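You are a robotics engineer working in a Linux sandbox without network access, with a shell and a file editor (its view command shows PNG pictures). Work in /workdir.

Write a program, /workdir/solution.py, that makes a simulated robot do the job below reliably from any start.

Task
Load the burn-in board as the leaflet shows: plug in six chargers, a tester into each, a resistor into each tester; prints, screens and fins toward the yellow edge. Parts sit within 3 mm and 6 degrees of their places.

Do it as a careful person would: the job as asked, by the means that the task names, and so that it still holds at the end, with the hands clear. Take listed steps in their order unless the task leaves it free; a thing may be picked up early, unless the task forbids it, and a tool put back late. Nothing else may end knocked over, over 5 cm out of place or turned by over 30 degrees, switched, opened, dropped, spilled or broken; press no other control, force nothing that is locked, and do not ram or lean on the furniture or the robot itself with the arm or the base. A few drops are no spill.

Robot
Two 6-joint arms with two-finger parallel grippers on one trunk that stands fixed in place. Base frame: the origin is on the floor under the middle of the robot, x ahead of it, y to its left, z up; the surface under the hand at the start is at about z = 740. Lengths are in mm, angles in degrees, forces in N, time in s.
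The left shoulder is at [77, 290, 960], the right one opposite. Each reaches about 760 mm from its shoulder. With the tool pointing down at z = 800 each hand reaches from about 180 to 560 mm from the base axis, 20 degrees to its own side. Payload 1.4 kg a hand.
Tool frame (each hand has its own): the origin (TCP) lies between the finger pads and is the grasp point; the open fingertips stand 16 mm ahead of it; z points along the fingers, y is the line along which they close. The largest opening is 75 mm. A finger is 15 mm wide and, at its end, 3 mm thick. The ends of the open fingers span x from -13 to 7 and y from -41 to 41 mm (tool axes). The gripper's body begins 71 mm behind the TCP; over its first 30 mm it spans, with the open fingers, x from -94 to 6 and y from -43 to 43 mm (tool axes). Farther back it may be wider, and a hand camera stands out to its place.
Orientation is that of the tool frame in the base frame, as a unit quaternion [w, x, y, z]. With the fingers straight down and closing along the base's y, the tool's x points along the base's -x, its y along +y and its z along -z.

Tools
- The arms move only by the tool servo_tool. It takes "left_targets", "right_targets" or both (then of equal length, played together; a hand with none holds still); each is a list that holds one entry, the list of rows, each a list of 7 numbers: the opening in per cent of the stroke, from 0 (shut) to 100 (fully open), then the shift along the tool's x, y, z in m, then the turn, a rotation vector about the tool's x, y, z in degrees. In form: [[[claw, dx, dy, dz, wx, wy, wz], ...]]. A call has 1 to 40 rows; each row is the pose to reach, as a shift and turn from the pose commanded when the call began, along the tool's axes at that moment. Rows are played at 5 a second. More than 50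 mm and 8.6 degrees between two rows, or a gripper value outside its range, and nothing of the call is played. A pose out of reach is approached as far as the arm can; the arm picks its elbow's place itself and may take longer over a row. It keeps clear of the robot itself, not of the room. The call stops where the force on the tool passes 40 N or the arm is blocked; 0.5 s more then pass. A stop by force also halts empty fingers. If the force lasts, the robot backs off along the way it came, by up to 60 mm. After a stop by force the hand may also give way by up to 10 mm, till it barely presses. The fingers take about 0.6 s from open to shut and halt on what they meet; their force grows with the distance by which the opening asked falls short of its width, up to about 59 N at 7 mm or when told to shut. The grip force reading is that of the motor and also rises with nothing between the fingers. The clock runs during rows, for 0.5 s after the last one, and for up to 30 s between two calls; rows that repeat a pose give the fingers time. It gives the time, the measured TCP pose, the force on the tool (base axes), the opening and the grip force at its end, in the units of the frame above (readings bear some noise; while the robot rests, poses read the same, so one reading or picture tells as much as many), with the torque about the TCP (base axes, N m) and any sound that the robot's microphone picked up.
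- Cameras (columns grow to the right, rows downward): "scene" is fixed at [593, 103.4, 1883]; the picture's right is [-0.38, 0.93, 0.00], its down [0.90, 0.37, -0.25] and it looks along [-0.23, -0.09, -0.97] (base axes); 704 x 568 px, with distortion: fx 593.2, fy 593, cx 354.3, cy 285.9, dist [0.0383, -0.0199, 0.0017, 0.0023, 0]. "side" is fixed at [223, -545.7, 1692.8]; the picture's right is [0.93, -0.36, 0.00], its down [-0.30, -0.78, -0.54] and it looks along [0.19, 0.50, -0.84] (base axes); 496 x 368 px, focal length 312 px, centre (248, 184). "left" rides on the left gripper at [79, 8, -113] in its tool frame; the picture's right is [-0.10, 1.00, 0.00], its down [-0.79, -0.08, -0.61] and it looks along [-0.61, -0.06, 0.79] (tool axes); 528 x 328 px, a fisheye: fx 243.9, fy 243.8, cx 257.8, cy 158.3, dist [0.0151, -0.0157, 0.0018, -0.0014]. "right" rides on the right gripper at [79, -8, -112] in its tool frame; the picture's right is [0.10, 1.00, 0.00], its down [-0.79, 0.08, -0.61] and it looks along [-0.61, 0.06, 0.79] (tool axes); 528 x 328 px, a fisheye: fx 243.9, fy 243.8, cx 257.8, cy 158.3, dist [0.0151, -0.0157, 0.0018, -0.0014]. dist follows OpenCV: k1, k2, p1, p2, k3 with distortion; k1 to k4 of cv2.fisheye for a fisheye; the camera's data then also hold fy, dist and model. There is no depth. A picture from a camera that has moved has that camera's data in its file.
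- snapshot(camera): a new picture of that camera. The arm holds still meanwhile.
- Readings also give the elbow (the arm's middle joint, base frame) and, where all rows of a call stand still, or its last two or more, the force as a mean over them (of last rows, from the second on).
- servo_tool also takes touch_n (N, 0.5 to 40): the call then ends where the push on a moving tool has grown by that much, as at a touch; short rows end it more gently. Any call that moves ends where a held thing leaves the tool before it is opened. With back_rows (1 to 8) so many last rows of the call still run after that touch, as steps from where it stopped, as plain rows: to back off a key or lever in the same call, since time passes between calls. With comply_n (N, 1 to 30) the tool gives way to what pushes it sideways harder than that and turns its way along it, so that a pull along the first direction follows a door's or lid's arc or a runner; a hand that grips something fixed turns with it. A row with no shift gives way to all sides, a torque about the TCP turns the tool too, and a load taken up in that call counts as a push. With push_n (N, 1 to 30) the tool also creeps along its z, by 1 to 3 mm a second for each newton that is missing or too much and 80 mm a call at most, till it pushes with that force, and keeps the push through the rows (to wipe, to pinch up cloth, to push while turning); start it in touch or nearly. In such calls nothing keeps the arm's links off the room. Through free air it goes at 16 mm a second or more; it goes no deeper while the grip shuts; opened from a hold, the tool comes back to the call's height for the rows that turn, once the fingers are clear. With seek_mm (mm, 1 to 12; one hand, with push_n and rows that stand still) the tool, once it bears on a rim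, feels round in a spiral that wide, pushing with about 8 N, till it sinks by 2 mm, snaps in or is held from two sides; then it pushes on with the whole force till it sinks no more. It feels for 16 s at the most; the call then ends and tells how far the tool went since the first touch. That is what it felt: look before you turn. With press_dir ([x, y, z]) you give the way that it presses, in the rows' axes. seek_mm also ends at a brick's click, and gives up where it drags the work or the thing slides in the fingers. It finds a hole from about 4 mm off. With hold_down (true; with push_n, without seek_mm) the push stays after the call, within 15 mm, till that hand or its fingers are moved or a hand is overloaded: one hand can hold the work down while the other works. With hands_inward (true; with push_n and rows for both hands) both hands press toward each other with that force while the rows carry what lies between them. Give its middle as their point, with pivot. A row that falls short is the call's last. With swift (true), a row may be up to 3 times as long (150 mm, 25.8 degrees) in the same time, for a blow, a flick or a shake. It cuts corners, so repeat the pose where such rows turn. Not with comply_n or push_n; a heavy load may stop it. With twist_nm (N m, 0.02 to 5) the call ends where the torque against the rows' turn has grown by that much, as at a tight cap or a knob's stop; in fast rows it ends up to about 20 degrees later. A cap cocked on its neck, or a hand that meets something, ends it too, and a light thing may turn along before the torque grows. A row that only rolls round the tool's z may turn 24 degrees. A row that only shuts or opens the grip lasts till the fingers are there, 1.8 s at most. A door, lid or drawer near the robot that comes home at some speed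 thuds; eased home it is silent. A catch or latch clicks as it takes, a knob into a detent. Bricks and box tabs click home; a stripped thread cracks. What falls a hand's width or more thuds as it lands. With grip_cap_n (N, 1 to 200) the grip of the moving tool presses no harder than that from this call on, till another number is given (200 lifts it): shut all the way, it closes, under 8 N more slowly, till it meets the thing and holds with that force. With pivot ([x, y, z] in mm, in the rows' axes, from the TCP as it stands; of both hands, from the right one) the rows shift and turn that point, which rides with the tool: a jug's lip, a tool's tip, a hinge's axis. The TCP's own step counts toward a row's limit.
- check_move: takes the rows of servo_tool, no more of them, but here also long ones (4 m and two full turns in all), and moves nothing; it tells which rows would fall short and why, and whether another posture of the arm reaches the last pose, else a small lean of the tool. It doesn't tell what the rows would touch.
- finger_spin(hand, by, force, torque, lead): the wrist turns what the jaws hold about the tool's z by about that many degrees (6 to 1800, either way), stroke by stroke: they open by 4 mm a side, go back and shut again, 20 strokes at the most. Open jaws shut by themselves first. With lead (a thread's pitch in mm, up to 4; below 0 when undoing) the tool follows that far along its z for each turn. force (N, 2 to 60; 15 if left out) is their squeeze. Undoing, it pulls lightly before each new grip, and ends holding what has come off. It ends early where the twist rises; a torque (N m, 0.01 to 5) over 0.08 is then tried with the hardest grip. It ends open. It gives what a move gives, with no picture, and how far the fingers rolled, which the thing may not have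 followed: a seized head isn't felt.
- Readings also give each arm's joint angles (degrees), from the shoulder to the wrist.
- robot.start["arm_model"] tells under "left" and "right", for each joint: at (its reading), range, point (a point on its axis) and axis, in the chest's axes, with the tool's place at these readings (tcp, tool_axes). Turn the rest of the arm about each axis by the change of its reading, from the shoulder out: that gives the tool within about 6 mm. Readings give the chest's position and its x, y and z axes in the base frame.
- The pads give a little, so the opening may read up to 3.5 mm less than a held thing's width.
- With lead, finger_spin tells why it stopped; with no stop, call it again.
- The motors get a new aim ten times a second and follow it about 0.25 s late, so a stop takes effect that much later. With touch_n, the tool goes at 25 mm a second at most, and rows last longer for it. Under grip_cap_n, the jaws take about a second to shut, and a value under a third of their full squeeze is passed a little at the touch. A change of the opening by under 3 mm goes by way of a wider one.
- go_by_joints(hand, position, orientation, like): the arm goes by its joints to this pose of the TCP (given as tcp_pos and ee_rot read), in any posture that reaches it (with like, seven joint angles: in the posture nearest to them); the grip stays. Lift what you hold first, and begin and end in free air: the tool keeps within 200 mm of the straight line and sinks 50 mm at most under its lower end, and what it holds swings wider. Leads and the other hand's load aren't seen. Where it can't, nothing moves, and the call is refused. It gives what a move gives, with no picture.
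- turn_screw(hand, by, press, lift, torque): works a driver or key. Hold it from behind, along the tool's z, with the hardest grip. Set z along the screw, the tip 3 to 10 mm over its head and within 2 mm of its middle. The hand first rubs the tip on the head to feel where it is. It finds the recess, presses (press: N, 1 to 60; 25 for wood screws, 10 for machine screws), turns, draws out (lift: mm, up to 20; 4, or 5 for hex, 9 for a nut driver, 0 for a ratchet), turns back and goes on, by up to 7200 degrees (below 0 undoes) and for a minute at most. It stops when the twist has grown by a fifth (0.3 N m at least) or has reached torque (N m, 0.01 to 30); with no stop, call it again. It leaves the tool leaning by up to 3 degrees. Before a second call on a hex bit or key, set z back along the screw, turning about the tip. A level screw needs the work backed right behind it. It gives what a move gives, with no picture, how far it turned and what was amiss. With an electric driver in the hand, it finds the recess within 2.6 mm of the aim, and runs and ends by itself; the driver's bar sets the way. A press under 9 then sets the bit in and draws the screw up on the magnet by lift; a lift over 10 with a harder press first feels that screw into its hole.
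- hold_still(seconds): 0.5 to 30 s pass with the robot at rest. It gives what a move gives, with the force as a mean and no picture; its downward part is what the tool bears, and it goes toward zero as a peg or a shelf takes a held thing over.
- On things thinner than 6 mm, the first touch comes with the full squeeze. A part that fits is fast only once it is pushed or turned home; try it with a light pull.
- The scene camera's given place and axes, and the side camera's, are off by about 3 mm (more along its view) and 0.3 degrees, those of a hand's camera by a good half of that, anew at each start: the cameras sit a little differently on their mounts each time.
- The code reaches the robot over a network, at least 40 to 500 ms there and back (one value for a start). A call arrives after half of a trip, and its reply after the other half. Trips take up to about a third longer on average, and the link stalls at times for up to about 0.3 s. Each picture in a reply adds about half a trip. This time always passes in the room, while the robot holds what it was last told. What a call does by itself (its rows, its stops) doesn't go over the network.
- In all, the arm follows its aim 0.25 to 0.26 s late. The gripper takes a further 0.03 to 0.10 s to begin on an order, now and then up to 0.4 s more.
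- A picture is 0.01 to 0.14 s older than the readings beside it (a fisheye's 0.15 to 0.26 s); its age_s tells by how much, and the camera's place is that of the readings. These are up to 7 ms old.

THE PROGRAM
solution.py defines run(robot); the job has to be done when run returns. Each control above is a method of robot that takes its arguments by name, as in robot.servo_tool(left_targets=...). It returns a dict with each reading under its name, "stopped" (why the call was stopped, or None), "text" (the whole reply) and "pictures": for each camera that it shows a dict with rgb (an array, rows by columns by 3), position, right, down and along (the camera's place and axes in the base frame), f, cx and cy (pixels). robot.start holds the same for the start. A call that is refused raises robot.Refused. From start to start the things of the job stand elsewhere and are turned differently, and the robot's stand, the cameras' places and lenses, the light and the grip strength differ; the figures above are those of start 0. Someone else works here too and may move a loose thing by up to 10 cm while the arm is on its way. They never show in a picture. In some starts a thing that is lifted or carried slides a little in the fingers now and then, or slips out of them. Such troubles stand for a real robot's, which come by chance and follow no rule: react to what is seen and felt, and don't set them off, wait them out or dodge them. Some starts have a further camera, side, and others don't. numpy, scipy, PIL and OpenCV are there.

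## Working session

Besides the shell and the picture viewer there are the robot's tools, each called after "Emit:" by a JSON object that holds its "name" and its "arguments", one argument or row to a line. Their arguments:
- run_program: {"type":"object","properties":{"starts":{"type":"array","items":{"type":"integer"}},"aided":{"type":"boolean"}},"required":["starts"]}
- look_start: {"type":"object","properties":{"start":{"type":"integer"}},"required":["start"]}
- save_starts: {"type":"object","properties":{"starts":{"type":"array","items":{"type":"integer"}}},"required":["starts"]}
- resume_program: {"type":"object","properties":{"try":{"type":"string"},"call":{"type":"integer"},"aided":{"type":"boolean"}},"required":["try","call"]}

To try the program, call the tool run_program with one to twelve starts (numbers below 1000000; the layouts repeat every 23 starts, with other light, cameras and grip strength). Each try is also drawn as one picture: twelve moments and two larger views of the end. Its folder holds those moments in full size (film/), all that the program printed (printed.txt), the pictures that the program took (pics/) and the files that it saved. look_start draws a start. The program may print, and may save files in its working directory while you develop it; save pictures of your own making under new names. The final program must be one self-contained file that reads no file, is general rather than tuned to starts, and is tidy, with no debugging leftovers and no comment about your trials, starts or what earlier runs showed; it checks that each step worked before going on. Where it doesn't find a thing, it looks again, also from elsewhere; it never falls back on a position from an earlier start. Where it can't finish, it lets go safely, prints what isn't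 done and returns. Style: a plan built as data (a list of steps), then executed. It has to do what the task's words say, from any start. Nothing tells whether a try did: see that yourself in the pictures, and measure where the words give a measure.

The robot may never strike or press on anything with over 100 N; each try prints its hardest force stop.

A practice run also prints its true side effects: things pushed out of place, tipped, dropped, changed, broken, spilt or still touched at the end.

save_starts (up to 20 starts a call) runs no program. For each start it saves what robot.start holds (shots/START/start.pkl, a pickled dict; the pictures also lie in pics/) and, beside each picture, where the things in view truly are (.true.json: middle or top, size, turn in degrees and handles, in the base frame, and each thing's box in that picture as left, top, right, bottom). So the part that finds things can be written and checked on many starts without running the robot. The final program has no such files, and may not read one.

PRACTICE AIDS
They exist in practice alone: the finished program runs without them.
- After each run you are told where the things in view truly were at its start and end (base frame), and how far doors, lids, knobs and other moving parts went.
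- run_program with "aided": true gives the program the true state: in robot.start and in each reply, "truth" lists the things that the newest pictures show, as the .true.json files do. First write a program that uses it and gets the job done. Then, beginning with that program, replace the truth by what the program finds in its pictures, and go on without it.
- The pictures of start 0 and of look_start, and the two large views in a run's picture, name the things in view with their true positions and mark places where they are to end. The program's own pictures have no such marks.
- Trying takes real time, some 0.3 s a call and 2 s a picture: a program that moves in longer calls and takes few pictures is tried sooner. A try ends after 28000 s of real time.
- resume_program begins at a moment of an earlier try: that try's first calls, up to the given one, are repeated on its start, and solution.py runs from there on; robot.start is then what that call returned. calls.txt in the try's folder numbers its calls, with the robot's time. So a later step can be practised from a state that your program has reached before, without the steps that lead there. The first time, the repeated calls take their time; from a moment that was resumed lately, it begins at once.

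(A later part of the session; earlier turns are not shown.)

View /workdir/tmp/a.png

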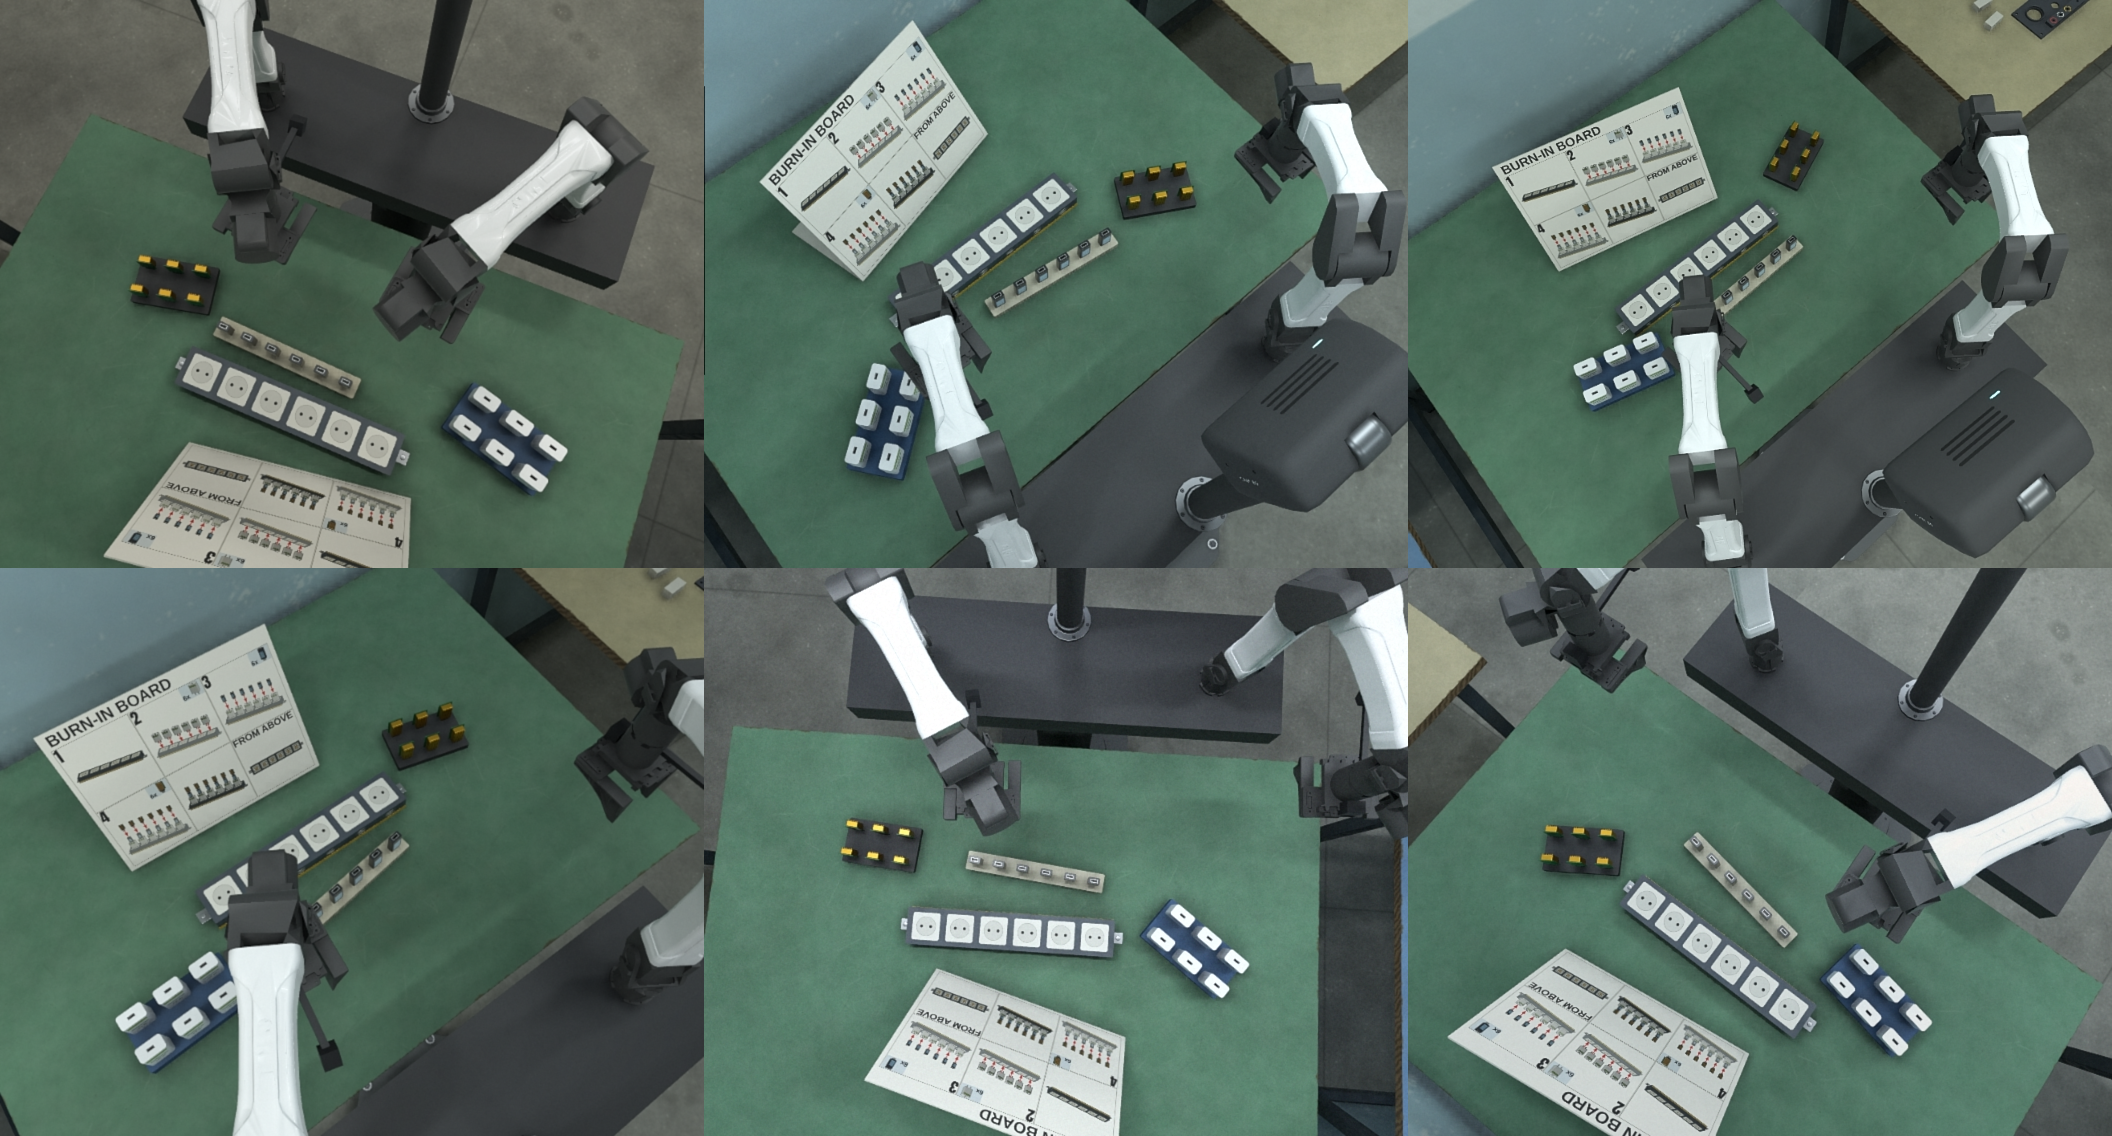

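View /workdir/tmp/b.png

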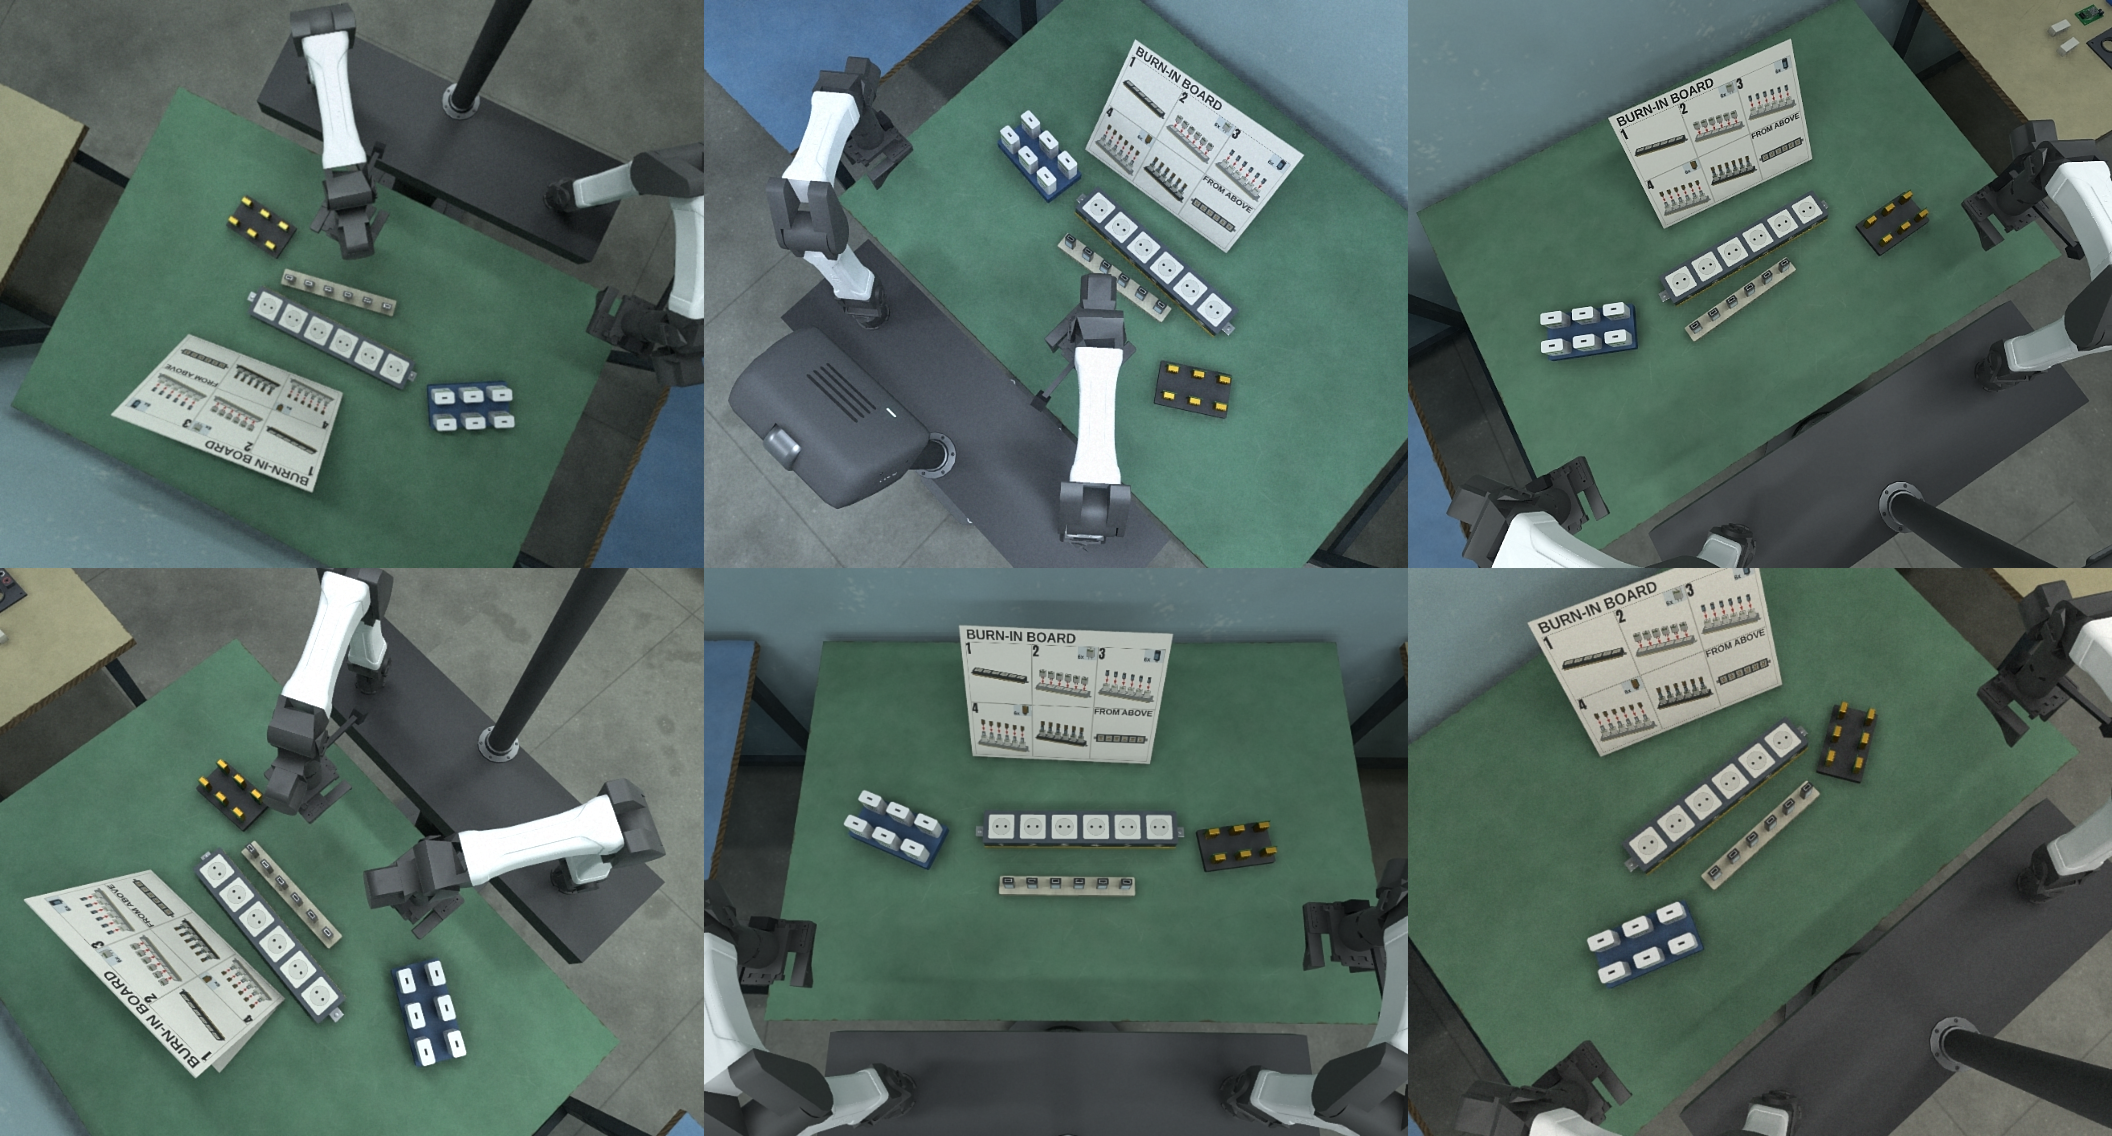

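View /workdir/tmp/c.png

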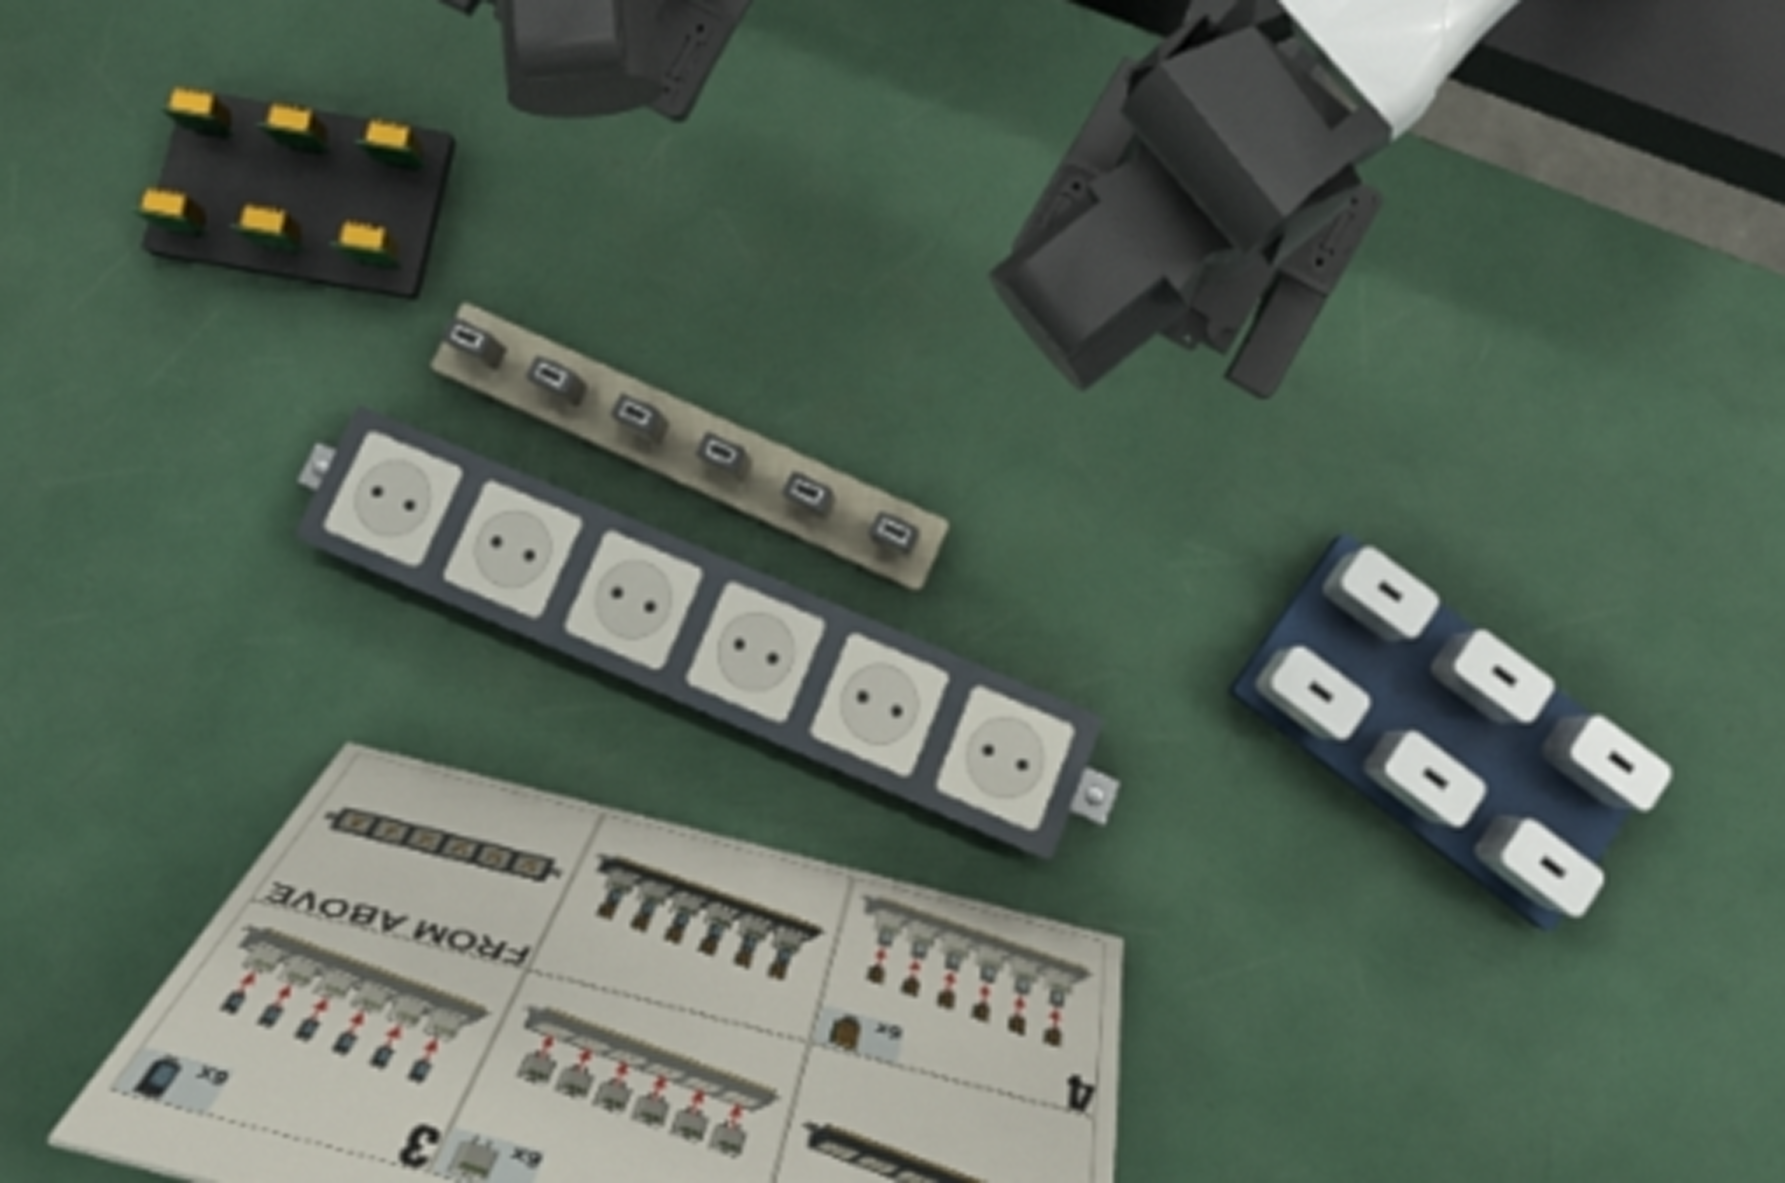

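Emit:
{"name": "save_starts", "arguments": {
  "starts": [13,14,15,16,17,18,19,20,21,22,23,24,25,26,27,28,29,30,31,32]
}}

```text
shots/13: start.pkl, pics/000_scene.true.json, pics/000_right.true.json, pics/000_left.true.json, pics/000_side.true.json
shots/14: start.pkl, pics/000_scene.true.json, pics/000_right.true.json, pics/000_left.true.json, pics/000_side.true.json
shots/15: start.pkl, pics/000_scene.true.json, pics/000_right.true.json, pics/000_left.true.json, pics/000_side.true.json
shots/16: start.pkl, pics/000_scene.true.json, pics/000_right.true.json, pics/000_left.true.json, pics/000_side.true.json
shots/17: start.pkl, pics/000_scene.true.json, pics/000_right.true.json, pics/000_left.true.json, pics/000_side.true.json
shots/18: start.pkl, pics/000_scene.true.json, pics/000_right.true.json, pics/000_left.true.json, pics/000_side.true.json
shots/19: start.pkl, pics/000_scene.true.json, pics/000_right.true.json, pics/000_left.true.json, pics/000_side.true.json
shots/20: start.pkl, pics/000_scene.true.json, pics/000_right.true.json, pics/000_left.true.json, pics/000_side.true.json
shots/21: start.pkl, pics/000_scene.true.json, pics/000_right.true.json, pics/000_left.true.json, pics/000_side.true.json
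shots/22: start.pkl, pics/000_scene.true.json, pics/000_right.true.json, pics/000_left.true.json, pics/000_side.true.json
shots/23: start.pkl, pics/000_scene.true.json, pics/000_right.true.json, pics/000_left.true.json, pics/000_side.true.json
shots/24: start.pkl, pics/000_scene.true.json, pics/000_right.true.json, pics/000_left.true.json, pics/000_side.true.json
shots/25: start.pkl, pics/000_scene.true.json, pics/000_right.true.json, pics/000_left.true.json, pics/000_side.true.json
shots/26: start.pkl, pics/000_scene.true.json, pics/000_right.true.json, pics/000_left.true.json, pics/000_side.true.json
shots/27: start.pkl, pics/000_scene.true.json, pics/000_right.true.json, pics/000_left.true.json, pics/000_side.true.json
shots/28: start.pkl, pics/000_scene.true.json, pics/000_right.true.json, pics/000_left.true.json, pics/000_side.true.json
shots/29: start.pkl, pics/000_scene.true.json, pics/000_right.true.json, pics/000_left.true.json, pics/000_side.true.json
shots/30: start.pkl, pics/000_scene.true.json, pics/000_right.true.json, pics/000_left.true.json, pics/000_side.true.json
shots/31: start.pkl, pics/000_scene.true.json, pics/000_right.true.json, pics/000_left.true.json, pics/000_side.true.json
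shots/32: start.pkl, pics/000_scene.true.json, pics/000_right.true.json, pics/000_left.true.json, pics/000_side.true.json
```

Emit:
{"name": "look_start", "arguments": {
  "start": 10
}}

```text
time: 0.0
left_tcp_pos: [244.7, 477.6, 963.3]
left_ee_rot: [-0.012, -0.007, 1.0, -0.004]
left_ft_force: [0.4, -0.2, 0.0]
left_wrist_torque: [0.0, 0.01, 0.01]
left_grip_width: 75.0
left_grasp_force: 0.0
left_joint angles: [-37.7, 5.2, 0.0, 103.1, 73.0, 90.5, -36.8]
left_elbow: [95.1, 327.1, 1222.8]
right_tcp_pos: [275.9, -442.7, 963.2]
right_ee_rot: [-0.012, 0.007, 1.0, 0.004]
right_ft_force: [0.2, -0.3, -0.9]
right_wrist_torque: [0.02, 0.02, -0.02]
right_grip_width: 75.0
right_grasp_force: 0.1
right_joint angles: [-28.8, 6.8, 0.0, 101.4, 73.2, 90.2, -28.0]
right_elbow: [105.0, -325.0, 1222.0]
chest position: [0.0, 0.0, 960.1]
chest axes: [[1.0, 0.0, 0.0], [0.0, 1.0, 0.0], [0.0, 0.0, 1.0]]
pictures: runs/003_start10/pics/000_scene.png, runs/003_start10/pics/000_right.png, runs/003_start10/pics/000_left.png, runs/003_start10/pics/000_side.png
```

```bash
cd /workdir; cat > show.py <<'E'
import sys, pickle, json, numpy as np, cv2
for i in range(33):
    T={}
    for c in ['scene','left','right','side']:
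        try: t=json.load(open(f'shots/{i}/pics/000_{c}.true.json'))
        except: continue
        for x in t['things']: T[(x['name'],tuple(x['centre']))]=x
    s=pickle.load(open(f'shots/{i}/start.pkl','rb'))
    o=f"{i} L{s['left_tcp_pos']} R{s['right_tcp_pos']} ch{s['chest position']}"
    for n in sorted(set(k[0] for k in T)):
        c=np.array([k[1] for k in T if k[0]==n])
        o+=f" | {n[-6:]} {len(c)} {c.mean(0).round()} {set(T[k]['yaw'] for k in T if k[0]==n)}"
    print(o)
ims=[cv2.resize(cv2.imread(f'shots/{i}/pics/000_scene.png'),None,fx=.7,fy=.7,interpolation=cv2.INTER_AREA) for i in range(12,24)]
cv2.imwrite('tmp/a.png',np.vstack([np.hstack(ims[0:4]),np.hstack(ims[4:8]),np.hstack(ims[8:12])]))
E
python3 show.py
```

```text
0 L[308.5, 124.8, 966.9] R[301.6, -137.4, 992.9] ch[0.1, 0.1, 960.2] | sistor 5 [ 447. -328.  771.] {-78.0} | harger 6 [488. 351. 780.] {-105.0} | tester 5 [504. -51. 771.] {-92.0}
1 L[350.9, 184.5, 966.6] R[261.2, -462.7, 964.8] ch[-0.2, -0.0, 960.2] | sistor 5 [ 466. -374.  771.] {-119.0} | harger 6 [432. 326. 780.] {-51.0} | tester 5 [469. -79. 771.] {-98.0}
2 L[322.0, 94.3, 967.1] R[253.4, -474.4, 1014.2] ch[-0.1, -0.1, 960.1] | sistor 5 [ 659. -387.  771.] {-67.0} | harger 6 [500. 250. 780.] {-105.0} | tester 5 [484. -80. 771.] {-88.0}
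3 L[308.0, 130.9, 1011.5] R[269.2, -457.3, 963.6] ch[0.0, 0.1, 960.1] | sistor 5 [ 648. -358.  771.] {-105.0} | harger 6 [455. 304. 780.] {-88.0} | tester 5 [473. -21. 771.] {-82.0}
4 L[261.2, 463.9, 962.4] R[308.8, -124.4, 966.7] ch[-0.1, 0.1, 960.1] | sistor 5 [ 420. -359.  771.] {-95.0} | harger 6 [599. 301. 780.] {-127.0} | tester 5 [464. -14. 771.] {-96.0}
5 L[311.9, 129.7, 966.4] R[261.4, -465.6, 984.1] ch[0.1, -0.0, 960.2] | sistor 5 [ 575. -375.  771.] {-57.0} | harger 6 [476. 269. 780.] {-101.0} | tester 5 [462. -47. 771.] {-99.0}
6 L[248.2, 474.0, 965.0] R[317.4, -101.5, 967.1] ch[0.0, -0.1, 959.9] | sistor 5 [ 413. -304.  771.] {-97.0} | harger 6 [590. 351. 780.] {-61.0} | tester 5 [477. -39. 771.] {-80.0}
7 L[246.4, 488.2, 983.3] R[256.6, -94.0, 1018.3] ch[0.0, 0.1, 960.1] | sistor 5 [ 420. -281.  771.] {-58.0} | harger 6 [588. 339. 780.] {-96.0} | tester 5 [495.  35. 771.] {-84.0}
8 L[239.1, 486.3, 963.8] R[278.8, -436.6, 965.0] ch[0.0, -0.0, 960.2] | sistor 5 [ 452. -363.  771.] {-86.0} | harger 6 [596. 378. 780.] {-113.0} | tester 5 [485.  68. 771.] {-85.0}
9 L[306.9, 135.7, 965.4] R[311.5, -135.1, 971.7] ch[0.0, -0.0, 960.0] | sistor 5 [ 445. -324.  771.] {-83.0} | harger 6 [442. 314. 780.] {-117.0} | tester 5 [498. -41. 771.] {-88.0}
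10 L[244.7, 477.6, 963.3] R[275.9, -442.7, 963.2] ch[0.0, 0.0, 960.1] | sistor 5 [ 547. -367.  771.] {-82.0} | harger 6 [584. 377. 780.] {-113.0} | tester 5 [461.  24. 771.] {-90.0}
11 L[242.7, 489.7, 963.9] R[277.6, -439.3, 963.6] ch[0.1, -0.0, 959.8] | sistor 5 [ 495. -258.  771.] {-55.0} | harger 6 [439. 316. 780.] {-107.0} | tester 5 [466.  28. 771.] {-87.0}
12 L[241.0, 486.9, 962.9] R[275.5, -436.1, 963.0] ch[0.1, 0.0, 960.2] | sistor 5 [ 476. -336.  771.] {-115.0} | harger 6 [639. 346. 780.] {-87.0} | tester 5 [485.  71. 771.] {-100.0}
13 L[347.9, 186.9, 966.8] R[269.1, -449.9, 964.2] ch[-0.1, -0.1, 959.9] | sistor 5 [ 580. -392.  771.] {-114.0} | harger 6 [536. 333. 780.] {-84.0} | tester 5 [501.   7. 771.] {-91.0}
14 L[250.3, 480.3, 963.9] R[275.2, -452.2, 967.8] ch[0.0, -0.0, 960.0] | sistor 5 [ 541. -392.  771.] {-114.0} | harger 6 [574. 382. 780.] {-76.0} | tester 5 [481. -18. 771.] {-94.0}
15 L[251.4, 477.9, 1021.6] R[309.3, -122.4, 967.3] ch[0.2, 0.3, 960.1] | sistor 5 [ 470. -341.  771.] {-85.0} | harger 6 [487. 306. 780.] {-87.0} | tester 5 [481.  49. 771.] {-83.0}
16 L[344.4, 201.4, 966.1] R[267.8, -447.6, 994.7] ch[0.2, 0.3, 960.2] | sistor 5 [ 406. -368.  771.] {-69.0} | harger 6 [458. 320. 780.] {-62.0} | tester 5 [500.  24. 771.] {-92.0}
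17 L[298.3, 151.1, 1016.6] R[266.1, -453.9, 986.2] ch[-0.1, 0.1, 959.8] | sistor 5 [ 456. -375.  771.] {-127.0} | harger 6 [534. 312. 780.] {-81.0} | tester 5 [488. -32. 771.] {-97.0}
18 L[300.4, 152.8, 1025.3] R[266.2, -460.3, 962.3] ch[-0.1, -0.2, 960.0] | sistor 5 [ 502. -332.  771.] {-104.0} | harger 6 [555. 308. 780.] {-74.0} | tester 5 [515. -58. 771.] {-91.0}
19 L[299.6, 153.6, 966.2] R[255.9, -464.3, 964.1] ch[-0.1, -0.1, 960.1] | sistor 5 [ 498. -344.  771.] {-72.0} | harger 6 [452. 286. 780.] {-125.0} | tester 5 [485. -67. 771.] {-80.0}
20 L[235.7, 486.8, 1023.4] R[279.3, -435.5, 963.7] ch[0.1, 0.1, 960.0] | sistor 5 [ 533. -281.  771.] {-88.0} | harger 6 [505. 346. 780.] {-54.0} | tester 5 [519.  47. 771.] {-111.0}
21 L[346.6, 192.8, 966.8] R[274.2, -446.6, 994.6] ch[-0.1, -0.2, 959.9] | sistor 5 [ 550. -394.  771.] {-58.0} | harger 6 [436. 351. 780.] {-75.0} | tester 5 [472.   5. 771.] {-92.0}
22 L[344.6, 198.0, 966.1] R[262.3, -455.7, 987.3] ch[0.1, 0.0, 960.0] | sistor 5 [ 614. -349.  771.] {-125.0} | harger 6 [400. 297. 780.] {-125.0} | tester 5 [474. -26. 771.] {-93.0}
23 L[344.0, 202.9, 966.3] R[266.9, -451.0, 964.3] ch[0.1, 0.1, 960.0] | sistor 5 [ 447. -328.  771.] {-78.0} | harger 6 [488. 351. 780.] {-105.0} | tester 5 [504. -51. 771.] {-92.0}
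24 L[302.1, 138.6, 966.8] R[262.1, -459.6, 1018.1] ch[-0.0, 0.0, 959.9] | sistor 5 [ 466. -374.  771.] {-119.0} | harger 6 [432. 326. 780.] {-51.0} | tester 5 [469. -79. 771.] {-98.0}
25 L[270.0, 451.4, 962.4] R[255.2, -474.2, 962.4] ch[0.1, -0.1, 959.9] | sistor 5 [ 659. -387.  771.] {-67.0} | harger 6 [500. 250. 780.] {-105.0} | tester 5 [484. -80. 771.] {-88.0}
26 L[289.9, 166.9, 1026.3] R[265.6, -455.9, 997.8] ch[0.1, -0.0, 960.1] | sistor 5 [ 648. -358.  771.] {-105.0} | harger 6 [455. 304. 780.] {-88.0} | tester 5 [473. -21. 771.] {-82.0}
27 L[258.8, 462.4, 962.7] R[303.5, -136.0, 966.1] ch[-0.1, -0.1, 959.9] | sistor 5 [ 420. -359.  771.] {-95.0} | harger 6 [599. 301. 780.] {-127.0} | tester 5 [464. -14. 771.] {-96.0}
28 L[297.4, 153.6, 966.1] R[259.5, -466.2, 963.1] ch[-0.0, 0.0, 960.1] | sistor 5 [ 575. -375.  771.] {-57.0} | harger 6 [476. 269. 780.] {-101.0} | tester 5 [462. -47. 771.] {-99.0}
29 L[251.3, 471.3, 963.3] R[267.7, -448.0, 960.8] ch[-0.1, 0.0, 960.1] | sistor 5 [ 413. -304.  771.] {-97.0} | harger 6 [590. 351. 780.] {-61.0} | tester 5 [477. -39. 771.] {-80.0}
30 L[282.6, 185.9, 1017.6] R[321.3, -99.2, 965.9] ch[0.1, 0.3, 960.0] | sistor 5 [ 420. -281.  771.] {-58.0} | harger 6 [588. 339. 780.] {-96.0} | tester 5 [495.  35. 771.] {-84.0}
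31 L[241.8, 489.5, 963.1] R[278.6, -435.9, 964.4] ch[-0.0, -0.1, 960.2] | sistor 5 [ 452. -363.  771.] {-86.0} | harger 6 [596. 378. 780.] {-113.0} | tester 5 [485.  68. 771.] {-85.0}
32 L[344.8, 196.4, 965.4] R[267.3, -453.3, 1019.3] ch[0.1, 0.0, 959.9] | sistor 5 [ 445. -324.  771.] {-83.0} | harger 6 [442. 314. 780.] {-117.0} | tester 5 [498. -41. 771.] {-88.0}
```

View /workdir/tmp/a.png

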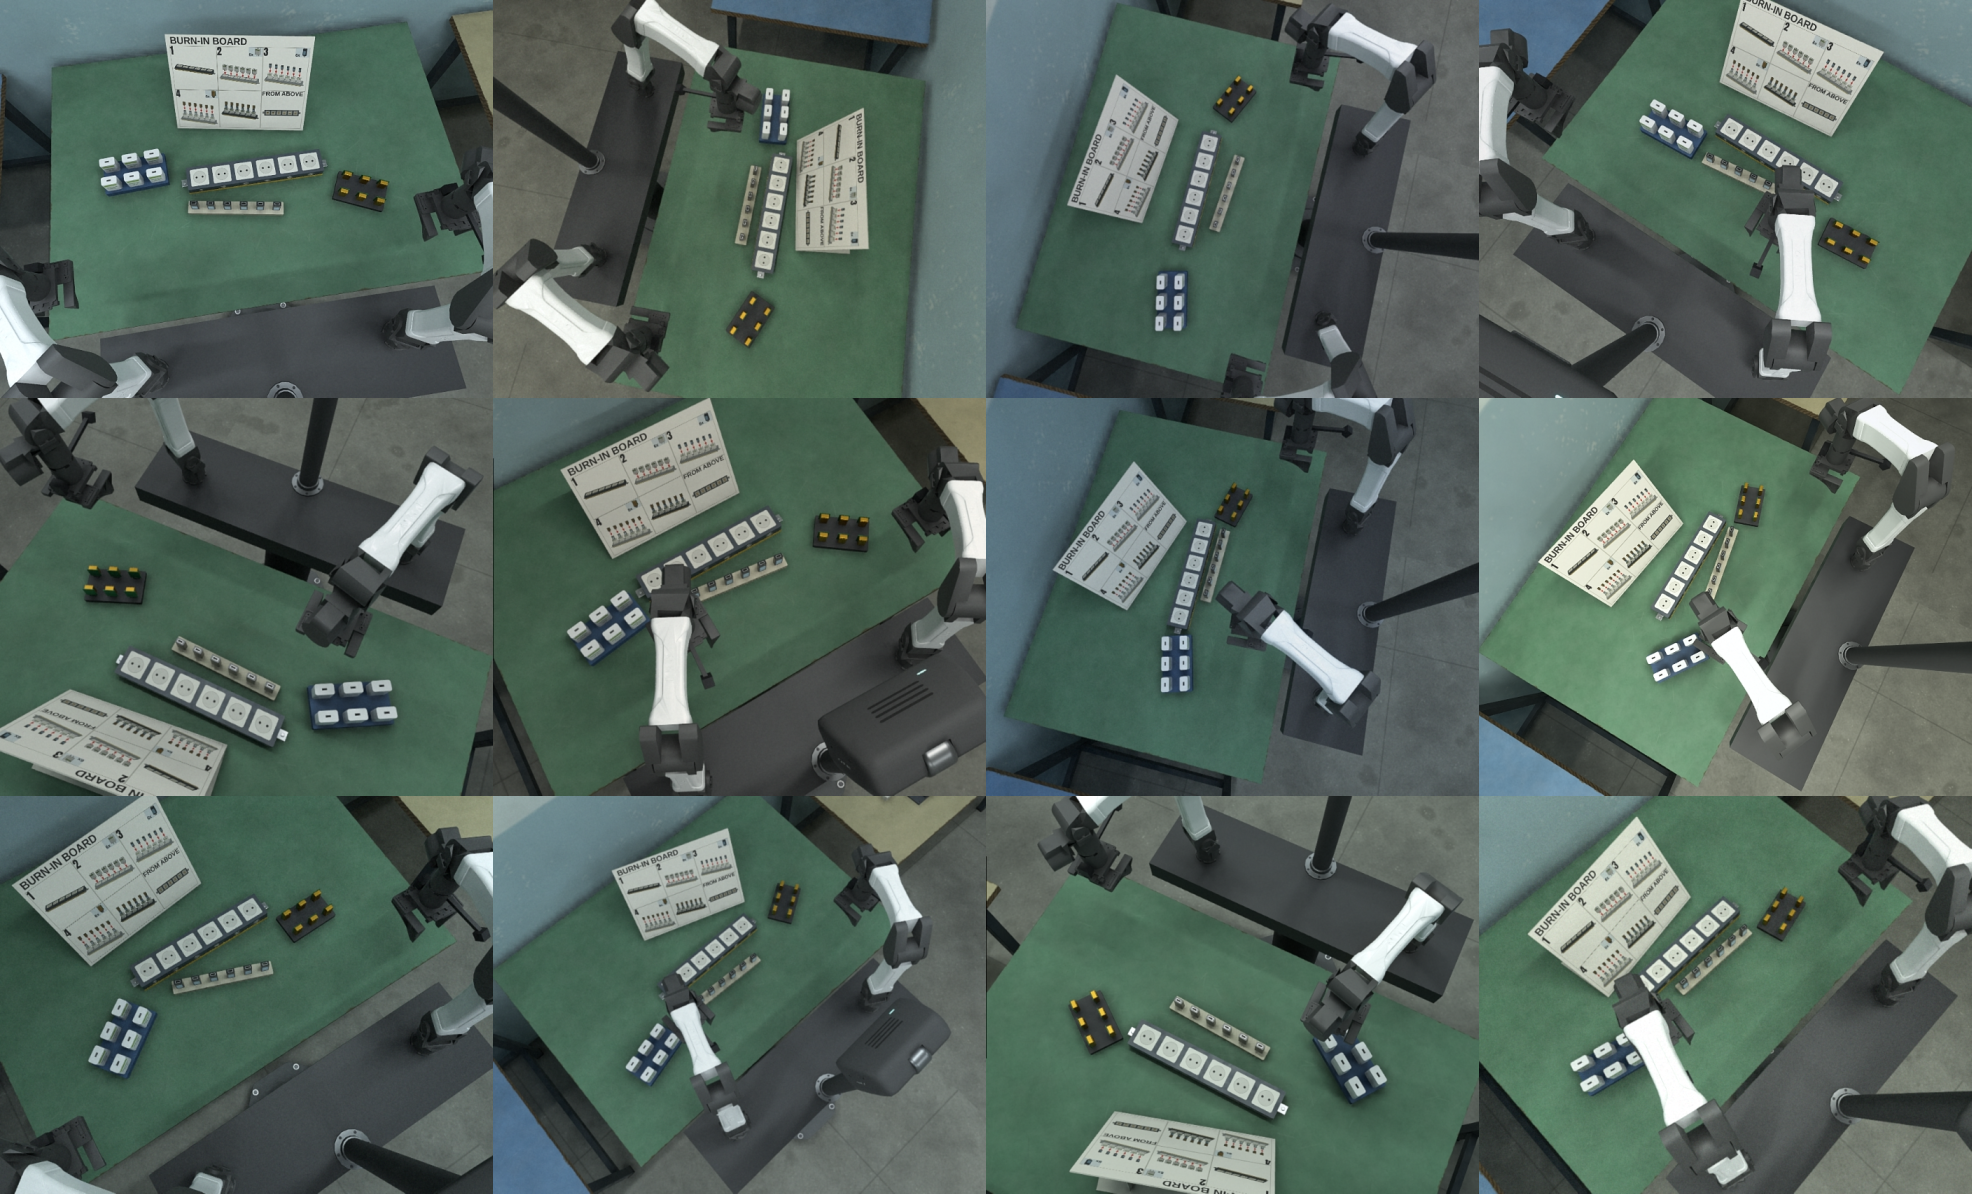

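View /workdir/runs/003_start10/pics/000_side.png

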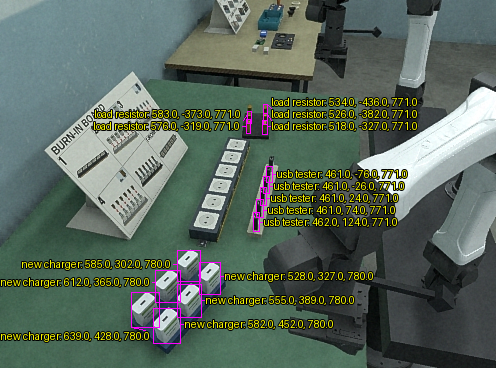

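```bash
cd /workdir; mkdir -p dev; cat > dev/base.py <<'E'
import pickle
import numpy as np, cv2
from scipy.spatial.transform import Rotation as Rot

DOWN = np.diag([-1.0, 1.0, -1.0])
def rot(v): return Rot.from_rotvec(np.radians(v)).as_matrix()
def rotvec(R): return np.degrees(Rot.from_matrix(R).as_rotvec())
def pose(p=(0,0,0), R=None):
    T = np.eye(4); T[:3,3] = p
    if R is not None: T[:3,:3] = R
    return T
inv = np.linalg.inv
def apply(T, P): return np.asarray(P, float) @ T[:3,:3].T + T[:3,3]
def read_pose(r, hand):
    w,x,y,z = r[hand+'_ee_rot']
    return pose(r[hand+'_tcp_pos'], Rot.from_quat([x,y,z,w]).as_matrix())
def cam_pose(pic):
    R = np.array([pic['right'], pic['down'], pic['along']], float).T
    u,_,vt = np.linalg.svd(R)
    return pose(pic['position'], u@vt)
def project(pic, P):
    P = np.asarray(P, float); x,y,z = P[...,0],P[...,1],P[...,2]
    k = list(pic.get('dist', [0]*5))
    if pic.get('model') == 'fisheye':
        r = np.hypot(x,y)+1e-9; t = np.arctan2(r,z); t2=t*t
        s = t*(1+t2*(k[0]+t2*(k[1]+t2*(k[2]+t2*k[3]))))/r
        u,v = x*s, y*s
    else:
        a,b = x/z,y/z; r2=a*a+b*b; s=1+r2*(k[0]+r2*(k[1]+r2*k[4]))
        u=a*s+2*k[2]*a*b+k[3]*(r2+2*a*a); v=b*s+k[2]*(r2+2*b*b)+2*k[3]*a*b
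    return np.stack([pic['f']*u+pic['cx'], pic.get('fy',pic['f'])*v+pic['cy']],-1)
def rays(pic, uv):
    uv=np.asarray(uv,float).reshape(-1,1,2)
    K=np.array([[pic['f'],0,pic['cx']],[0,pic.get('fy',pic['f']),pic['cy']],[0,0,1.]])
    d=np.array(pic.get('dist',[0]*5),float)
    n=(cv2.fisheye.undistortPoints(uv,K,d) if pic.get('model')=='fisheye' else cv2.undistortPoints(uv,K,d)).reshape(-1,2)
    n=np.c_[n,np.ones(len(n))]
    return n/np.linalg.norm(n,axis=1,keepdims=True)
def on_plane(pic, uv, z, T=None):
    T = cam_pose(pic) if T is None else T
    d = rays(pic,uv)@T[:3,:3].T
    return T[:3,3]+d*((z-T[2,3])/d[:,2])[:,None]
E
cat > dev/exp.py <<'E'
LOG=[]
class A:
    def __init__(s, robot, hand):
        s.robot, s.hand = robot, hand
        s.r = robot.start; s.cmd = read_pose(s.r, hand); s.claw = 100
    @property
    def T(s): return read_pose(s.r, s.hand)
    def rows(s, Ts, **kw):
        rows=[]
        for T in Ts:
            D = inv(s.cmd)@T
            rows.append([float(s.claw)]+list(map(float,D[:3,3]/1000))+list(map(float,rotvec(D[:3,:3]))))
        s.r = s.robot.servo_tool(**{s.hand+'_targets':[rows]}, **kw)
        s.cmd = Ts[-1]
        LOG.append(('move', s.hand, s.cmd.copy(), s.r, kw))
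        return s.r
    def go(s, T, step=30, hold=0, **kw):
        D = inv(s.cmd)@T; w=rotvec(D[:3,:3])
        n = int(max(1,np.ceil(np.linalg.norm(D[:3,3])/step),np.ceil(np.linalg.norm(w)/6)))
        return s.rows([s.cmd@pose(D[:3,3]*k/n, rot(w*k/n)) for k in range(1,n+1)]+[T]*hold, **kw)
    def snap(s, cam=None):
        r = s.robot.snapshot(camera=cam or s.hand)
        LOG.append(('snap', cam or s.hand, s.cmd.copy(), r, s.r))
        return r
    def say(s, tag=''):
        T=s.T; h=s.hand
        print(tag, 't',s.r['time'],'pos',T[:3,3].round(1),'err',(T[:3,3]-s.cmd[:3,3]).round(1),rotvec(T[:3,:3]@s.cmd[:3,:3].T).round(1),'F',s.r[h+'_ft_force'],'q',s.r[h+'_joint angles'],'w',s.r[h+'_grip_width'],s.r['stopped'])
def down(x,y,z,yaw=0,pitch=0): return pose([x,y,z], rot([0,0,yaw])@rot([0,-pitch,0])@DOWN)
def run(robot):
    try: main(robot)
    finally: pickle.dump(LOG, open('log.pkl','wb'))
E
cat > dev/e1.py <<'E'
def main(robot):
    L,R = A(robot,'left'),A(robot,'right')
    R.go(down(270,-450,980)); R.say()
    print(R.r['text']); print(R.r.keys(), R.r['pictures'].keys())
    L.go(down(270,450,980)); L.say()
    r=L.snap('scene'); print(r['text'], r.keys())
    for p in [(470,355,900,-15),(458,359,860,-15),(520,343,860,-15),(440,293,860,20),(560,130,900,0),(580,100,850,0),(540,50,850,0),(505,0,840,0),(470,0,840,0,25),(580,-50,850,0),(580,-200,870,0),(600,0,940,0,35),(660,0,950,0,20)]:
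        L.go(down(*p),hold=2); L.say(p); L.snap()
    L.go(down(270,450,980)); L.say()
    for p in [(440,-340,880,12),(427,-343,840,12),(480,-330,840,12),(400,-300,840,-25),(380,-350,830,12,25),(500,-150,850,0),(580,-150,850,0),(580,0,850,0),(580,130,880,0)]:
        R.go(down(*p),hold=2); R.say(p); R.snap()
    R.go(down(580,-50,860),hold=2); R.say(); R.snap()
    for ax in range(3):
        for d in [2,2,2,2,2,-2,-2,-2,-2,-2,-2,-2]:
            v=np.zeros(3); v[ax]=d
            R.go(pose(v)@R.cmd); R.say((ax,d)); R.snap()
E
cat dev/base.py dev/exp.py dev/e1.py > solution.py
```

```text
(no output)
```

Emit:
{"name": "run_program", "arguments": {
  "starts": [0],
  "aided": true
}}

```text
start 0: the program ran to its end; ended at 117 s after 122 calls; force stops 1, the hardest at 40 N; side effects: none; picture: runs/004_start0/film.png
truly, at the start (base frame, mm): new charger middle [476.0, 425.0, 780.0], turned -105.0 degrees; usb tester middle [507.0, 49.0, 771.0], turned -92.0 degrees; load resistor middle [415.0, -290.0, 771.0], turned -78.0 degrees; new charger middle [458.0, 359.0, 780.0], turned -105.0 degrees; usb tester middle [505.0, -1.0, 771.0], turned -92.0 degrees; load resistor middle [427.0, -343.0, 771.0], turned -78.0 degrees; new charger middle [441.0, 293.0, 780.0], turned -105.0 degrees; usb tester middle [504.0, -51.0, 771.0], turned -92.0 degrees; load resistor middle [439.0, -397.0, 771.0], turned -78.0 degrees; new charger middle [536.0, 409.0, 780.0], turned -105.0 degrees; usb tester middle [502.0, -101.0, 771.0], turned -92.0 degrees; load resistor middle [471.0, -277.0, 771.0], turned -78.0 degrees; new charger middle [518.0, 343.0, 780.0], turned -105.0 degrees; usb tester middle [500.0, -151.0, 771.0], turned -92.0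 degrees; load resistor middle [483.0, -331.0, 771.0], turned -78.0 degrees; new charger middle [501.0, 277.0, 780.0], turned -105.0 degrees
truly, at the end (base frame, mm): new charger middle [476.0, 425.0, 780.0], turned -105.0 degrees; usb tester middle [507.0, 49.0, 771.0], turned -92.0 degrees; load resistor middle [415.0, -290.0, 771.0], turned -78.0 degrees; new charger middle [458.0, 359.0, 780.0], turned -105.0 degrees; usb tester middle [505.0, -1.0, 771.0], turned -92.0 degrees; load resistor middle [427.0, -343.0, 771.0], turned -78.0 degrees; new charger middle [441.0, 293.0, 780.0], turned -105.0 degrees; usb tester middle [504.0, -51.0, 771.0], turned -92.0 degrees; load resistor middle [439.0, -397.0, 771.0], turned -78.0 degrees; new charger middle [536.0, 409.0, 780.0], turned -105.0 degrees; usb tester middle [502.0, -101.0, 771.0], turned -92.0 degrees; load resistor middle [471.0, -277.0, 771.0], turned -78.0 degrees; new charger middle [518.0, 343.0, 780.0], turned -105.0 degrees; usb tester middle [500.0, -151.0, 771.0], turned -92.0 degrees; load resistor middle [483.0, -331.0, 771.0], turned -78.0 degrees; new charger middle [501.0, 277.0, 780.0], turned -105.0 degrees
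9.2, 0.4, -1.0] q [-0.7, 56.8, 0.0, 58.1, 67.4, 88.5, -0.1] w 75.0 None
(1, -2) t 96.6 pos [ 494.8 -301.4  817.3] err [ -81.2 -251.4  -42.7] [ 1.5  2.3 -0.7] F [12.1, 0.0, -1.0] q [-0.7, 56.8, 0.0, 58.1, 67.3, 88.6, -0.2] w 75.0 None
(1, -2) t 98.0 pos [ 494.7 -301.8  817.6] err [ -81.3 -249.8  -42.4] [ 1.5  2.3 -0.6] F [9.3, 1.5, -1.7] q [-0.8, 56.7, 0.0, 58.2, 67.3, 88.6, -0.3] w 75.0 None
(1, -2) t 99.5 pos [ 494.8 -304.2  817.7] err [ -81.2 -250.2  -42.3] [ 1.5  2.2 -0.6] F [10.3, -0.1, -1.9] q [-1.0, 56.7, 0.0, 58.2, 67.3, 88.6, -0.6] w 75.0 None
(2, 2) t 100.9 pos [ 494.6 -304.3  818. ] err [ -81.4 -250.3  -44. ] [ 1.5  2.3 -0.5] F [9.0, 0.5, -1.6] q [-1.1, 56.7, 0.0, 58.2, 67.4, 88.6, -0.6] w 75.0 None
(2, 2) t 102.2 pos [ 494.3 -304.5  818.2] err [ -81.7 -250.5  -45.8] [ 1.5  2.3 -0.5] F [6.7, 0.4, -2.0] q [-1.1, 56.7, 0.0, 58.2, 67.4, 88.6, -0.6] w 75.0 None
(2, 2) t 103.6 pos [ 494.2 -304.7  818.4] err [ -81.8 -250.7  -47.6] [ 1.5  2.4 -0.6] F [1.3, 0.9, -2.7] q [-1.1, 56.6, 0.0, 58.3, 67.5, 88.6, -0.6] w 75.0 None
(2, 2) t 105.0 pos [ 494.3 -304.9  818.8] err [ -81.7 -250.9  -49.2] [ 1.5  2.3 -0.6] F [2.2, 0.9, -3.9] q [-1.1, 56.6, 0.0, 58.2, 67.5, 88.6, -0.6] w 75.0 None
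(2, 2) t 106.5 pos [ 494.2 -304.7  819.2] err [ -81.8 -250.7  -50.8] [ 1.5  2.3 -0.6] F [-0.1, -0.4, -4.3] q [-1.1, 56.5, 0.0, 58.2, 67.6, 88.6, -0.6] w 75.0 None
(2, -2) t 107.8 pos [ 494.5 -304.8  819.3] err [ -81.5 -250.8  -48.7] [ 1.5  2.2 -0.6] F [1.1, 0.9, -3.4] q [-1.1, 56.5, 0.0, 58.2, 67.6, 88.6, -0.6] w 75.0 None
(2, -2) t 109.2 pos [ 494.9 -305.1  819.5] err [ -81.1 -251.1  -46.5] [ 1.5  2.1 -0.6] F [6.9, 1.1, -2.7] q [-1.1, 56.5, 0.0, 58.1, 67.5, 88.6, -0.7] w 75.0 None
(2, -2) t 110.6 pos [ 495.1 -305.2  819.5] err [ -80.9 -251.2  -44.5] [ 1.5  2.1 -0.6] F [8.0, 1.6, -2.2] q [-1.2, 56.5, 0.0, 58.1, 67.5, 88.6, -0.7] w 75.0 None
(2, -2) t 112.0 pos [ 495.4 -305.3  819.5] err [ -80.6 -251.3  -42.5] [ 1.5  1.9 -0.6] F [7.3, 0.9, -1.6] q [-1.2, 56.5, 0.0, 58.1, 67.4, 88.6, -0.7] w 75.0 None
(2, -2) t 113.5 pos [ 495.7 -305.2  819.6] err [ -80.3 -251.2  -40.4] [ 1.5  1.8 -0.6] F [9.4, 0.7, -1.0] q [-1.2, 56.5, 0.0, 58.1, 67.3, 88.6, -0.7] w 75.0 None
(2, -2) t 114.9 pos [ 496.5 -305.5  819.3] err [ -79.5 -251.5  -38.7] [ 1.5  1.7 -0.6] F [13.4, 0.4, 0.2] q [-1.2, 56.5, 0.0, 58.1, 67.2, 88.6, -0.7] w 75.0 None
(2, -2) t 116.5 pos [ 497.3 -305.4  819.2] err [ -78.7 -251.4  -36.8] [ 1.4  1.6 -0.5] F [10.6, -0.1, 0.3] q [-1.2, 56.5, 0.0, 58.1, 67.0, 88.6, -0.7] w 75.0 None
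```

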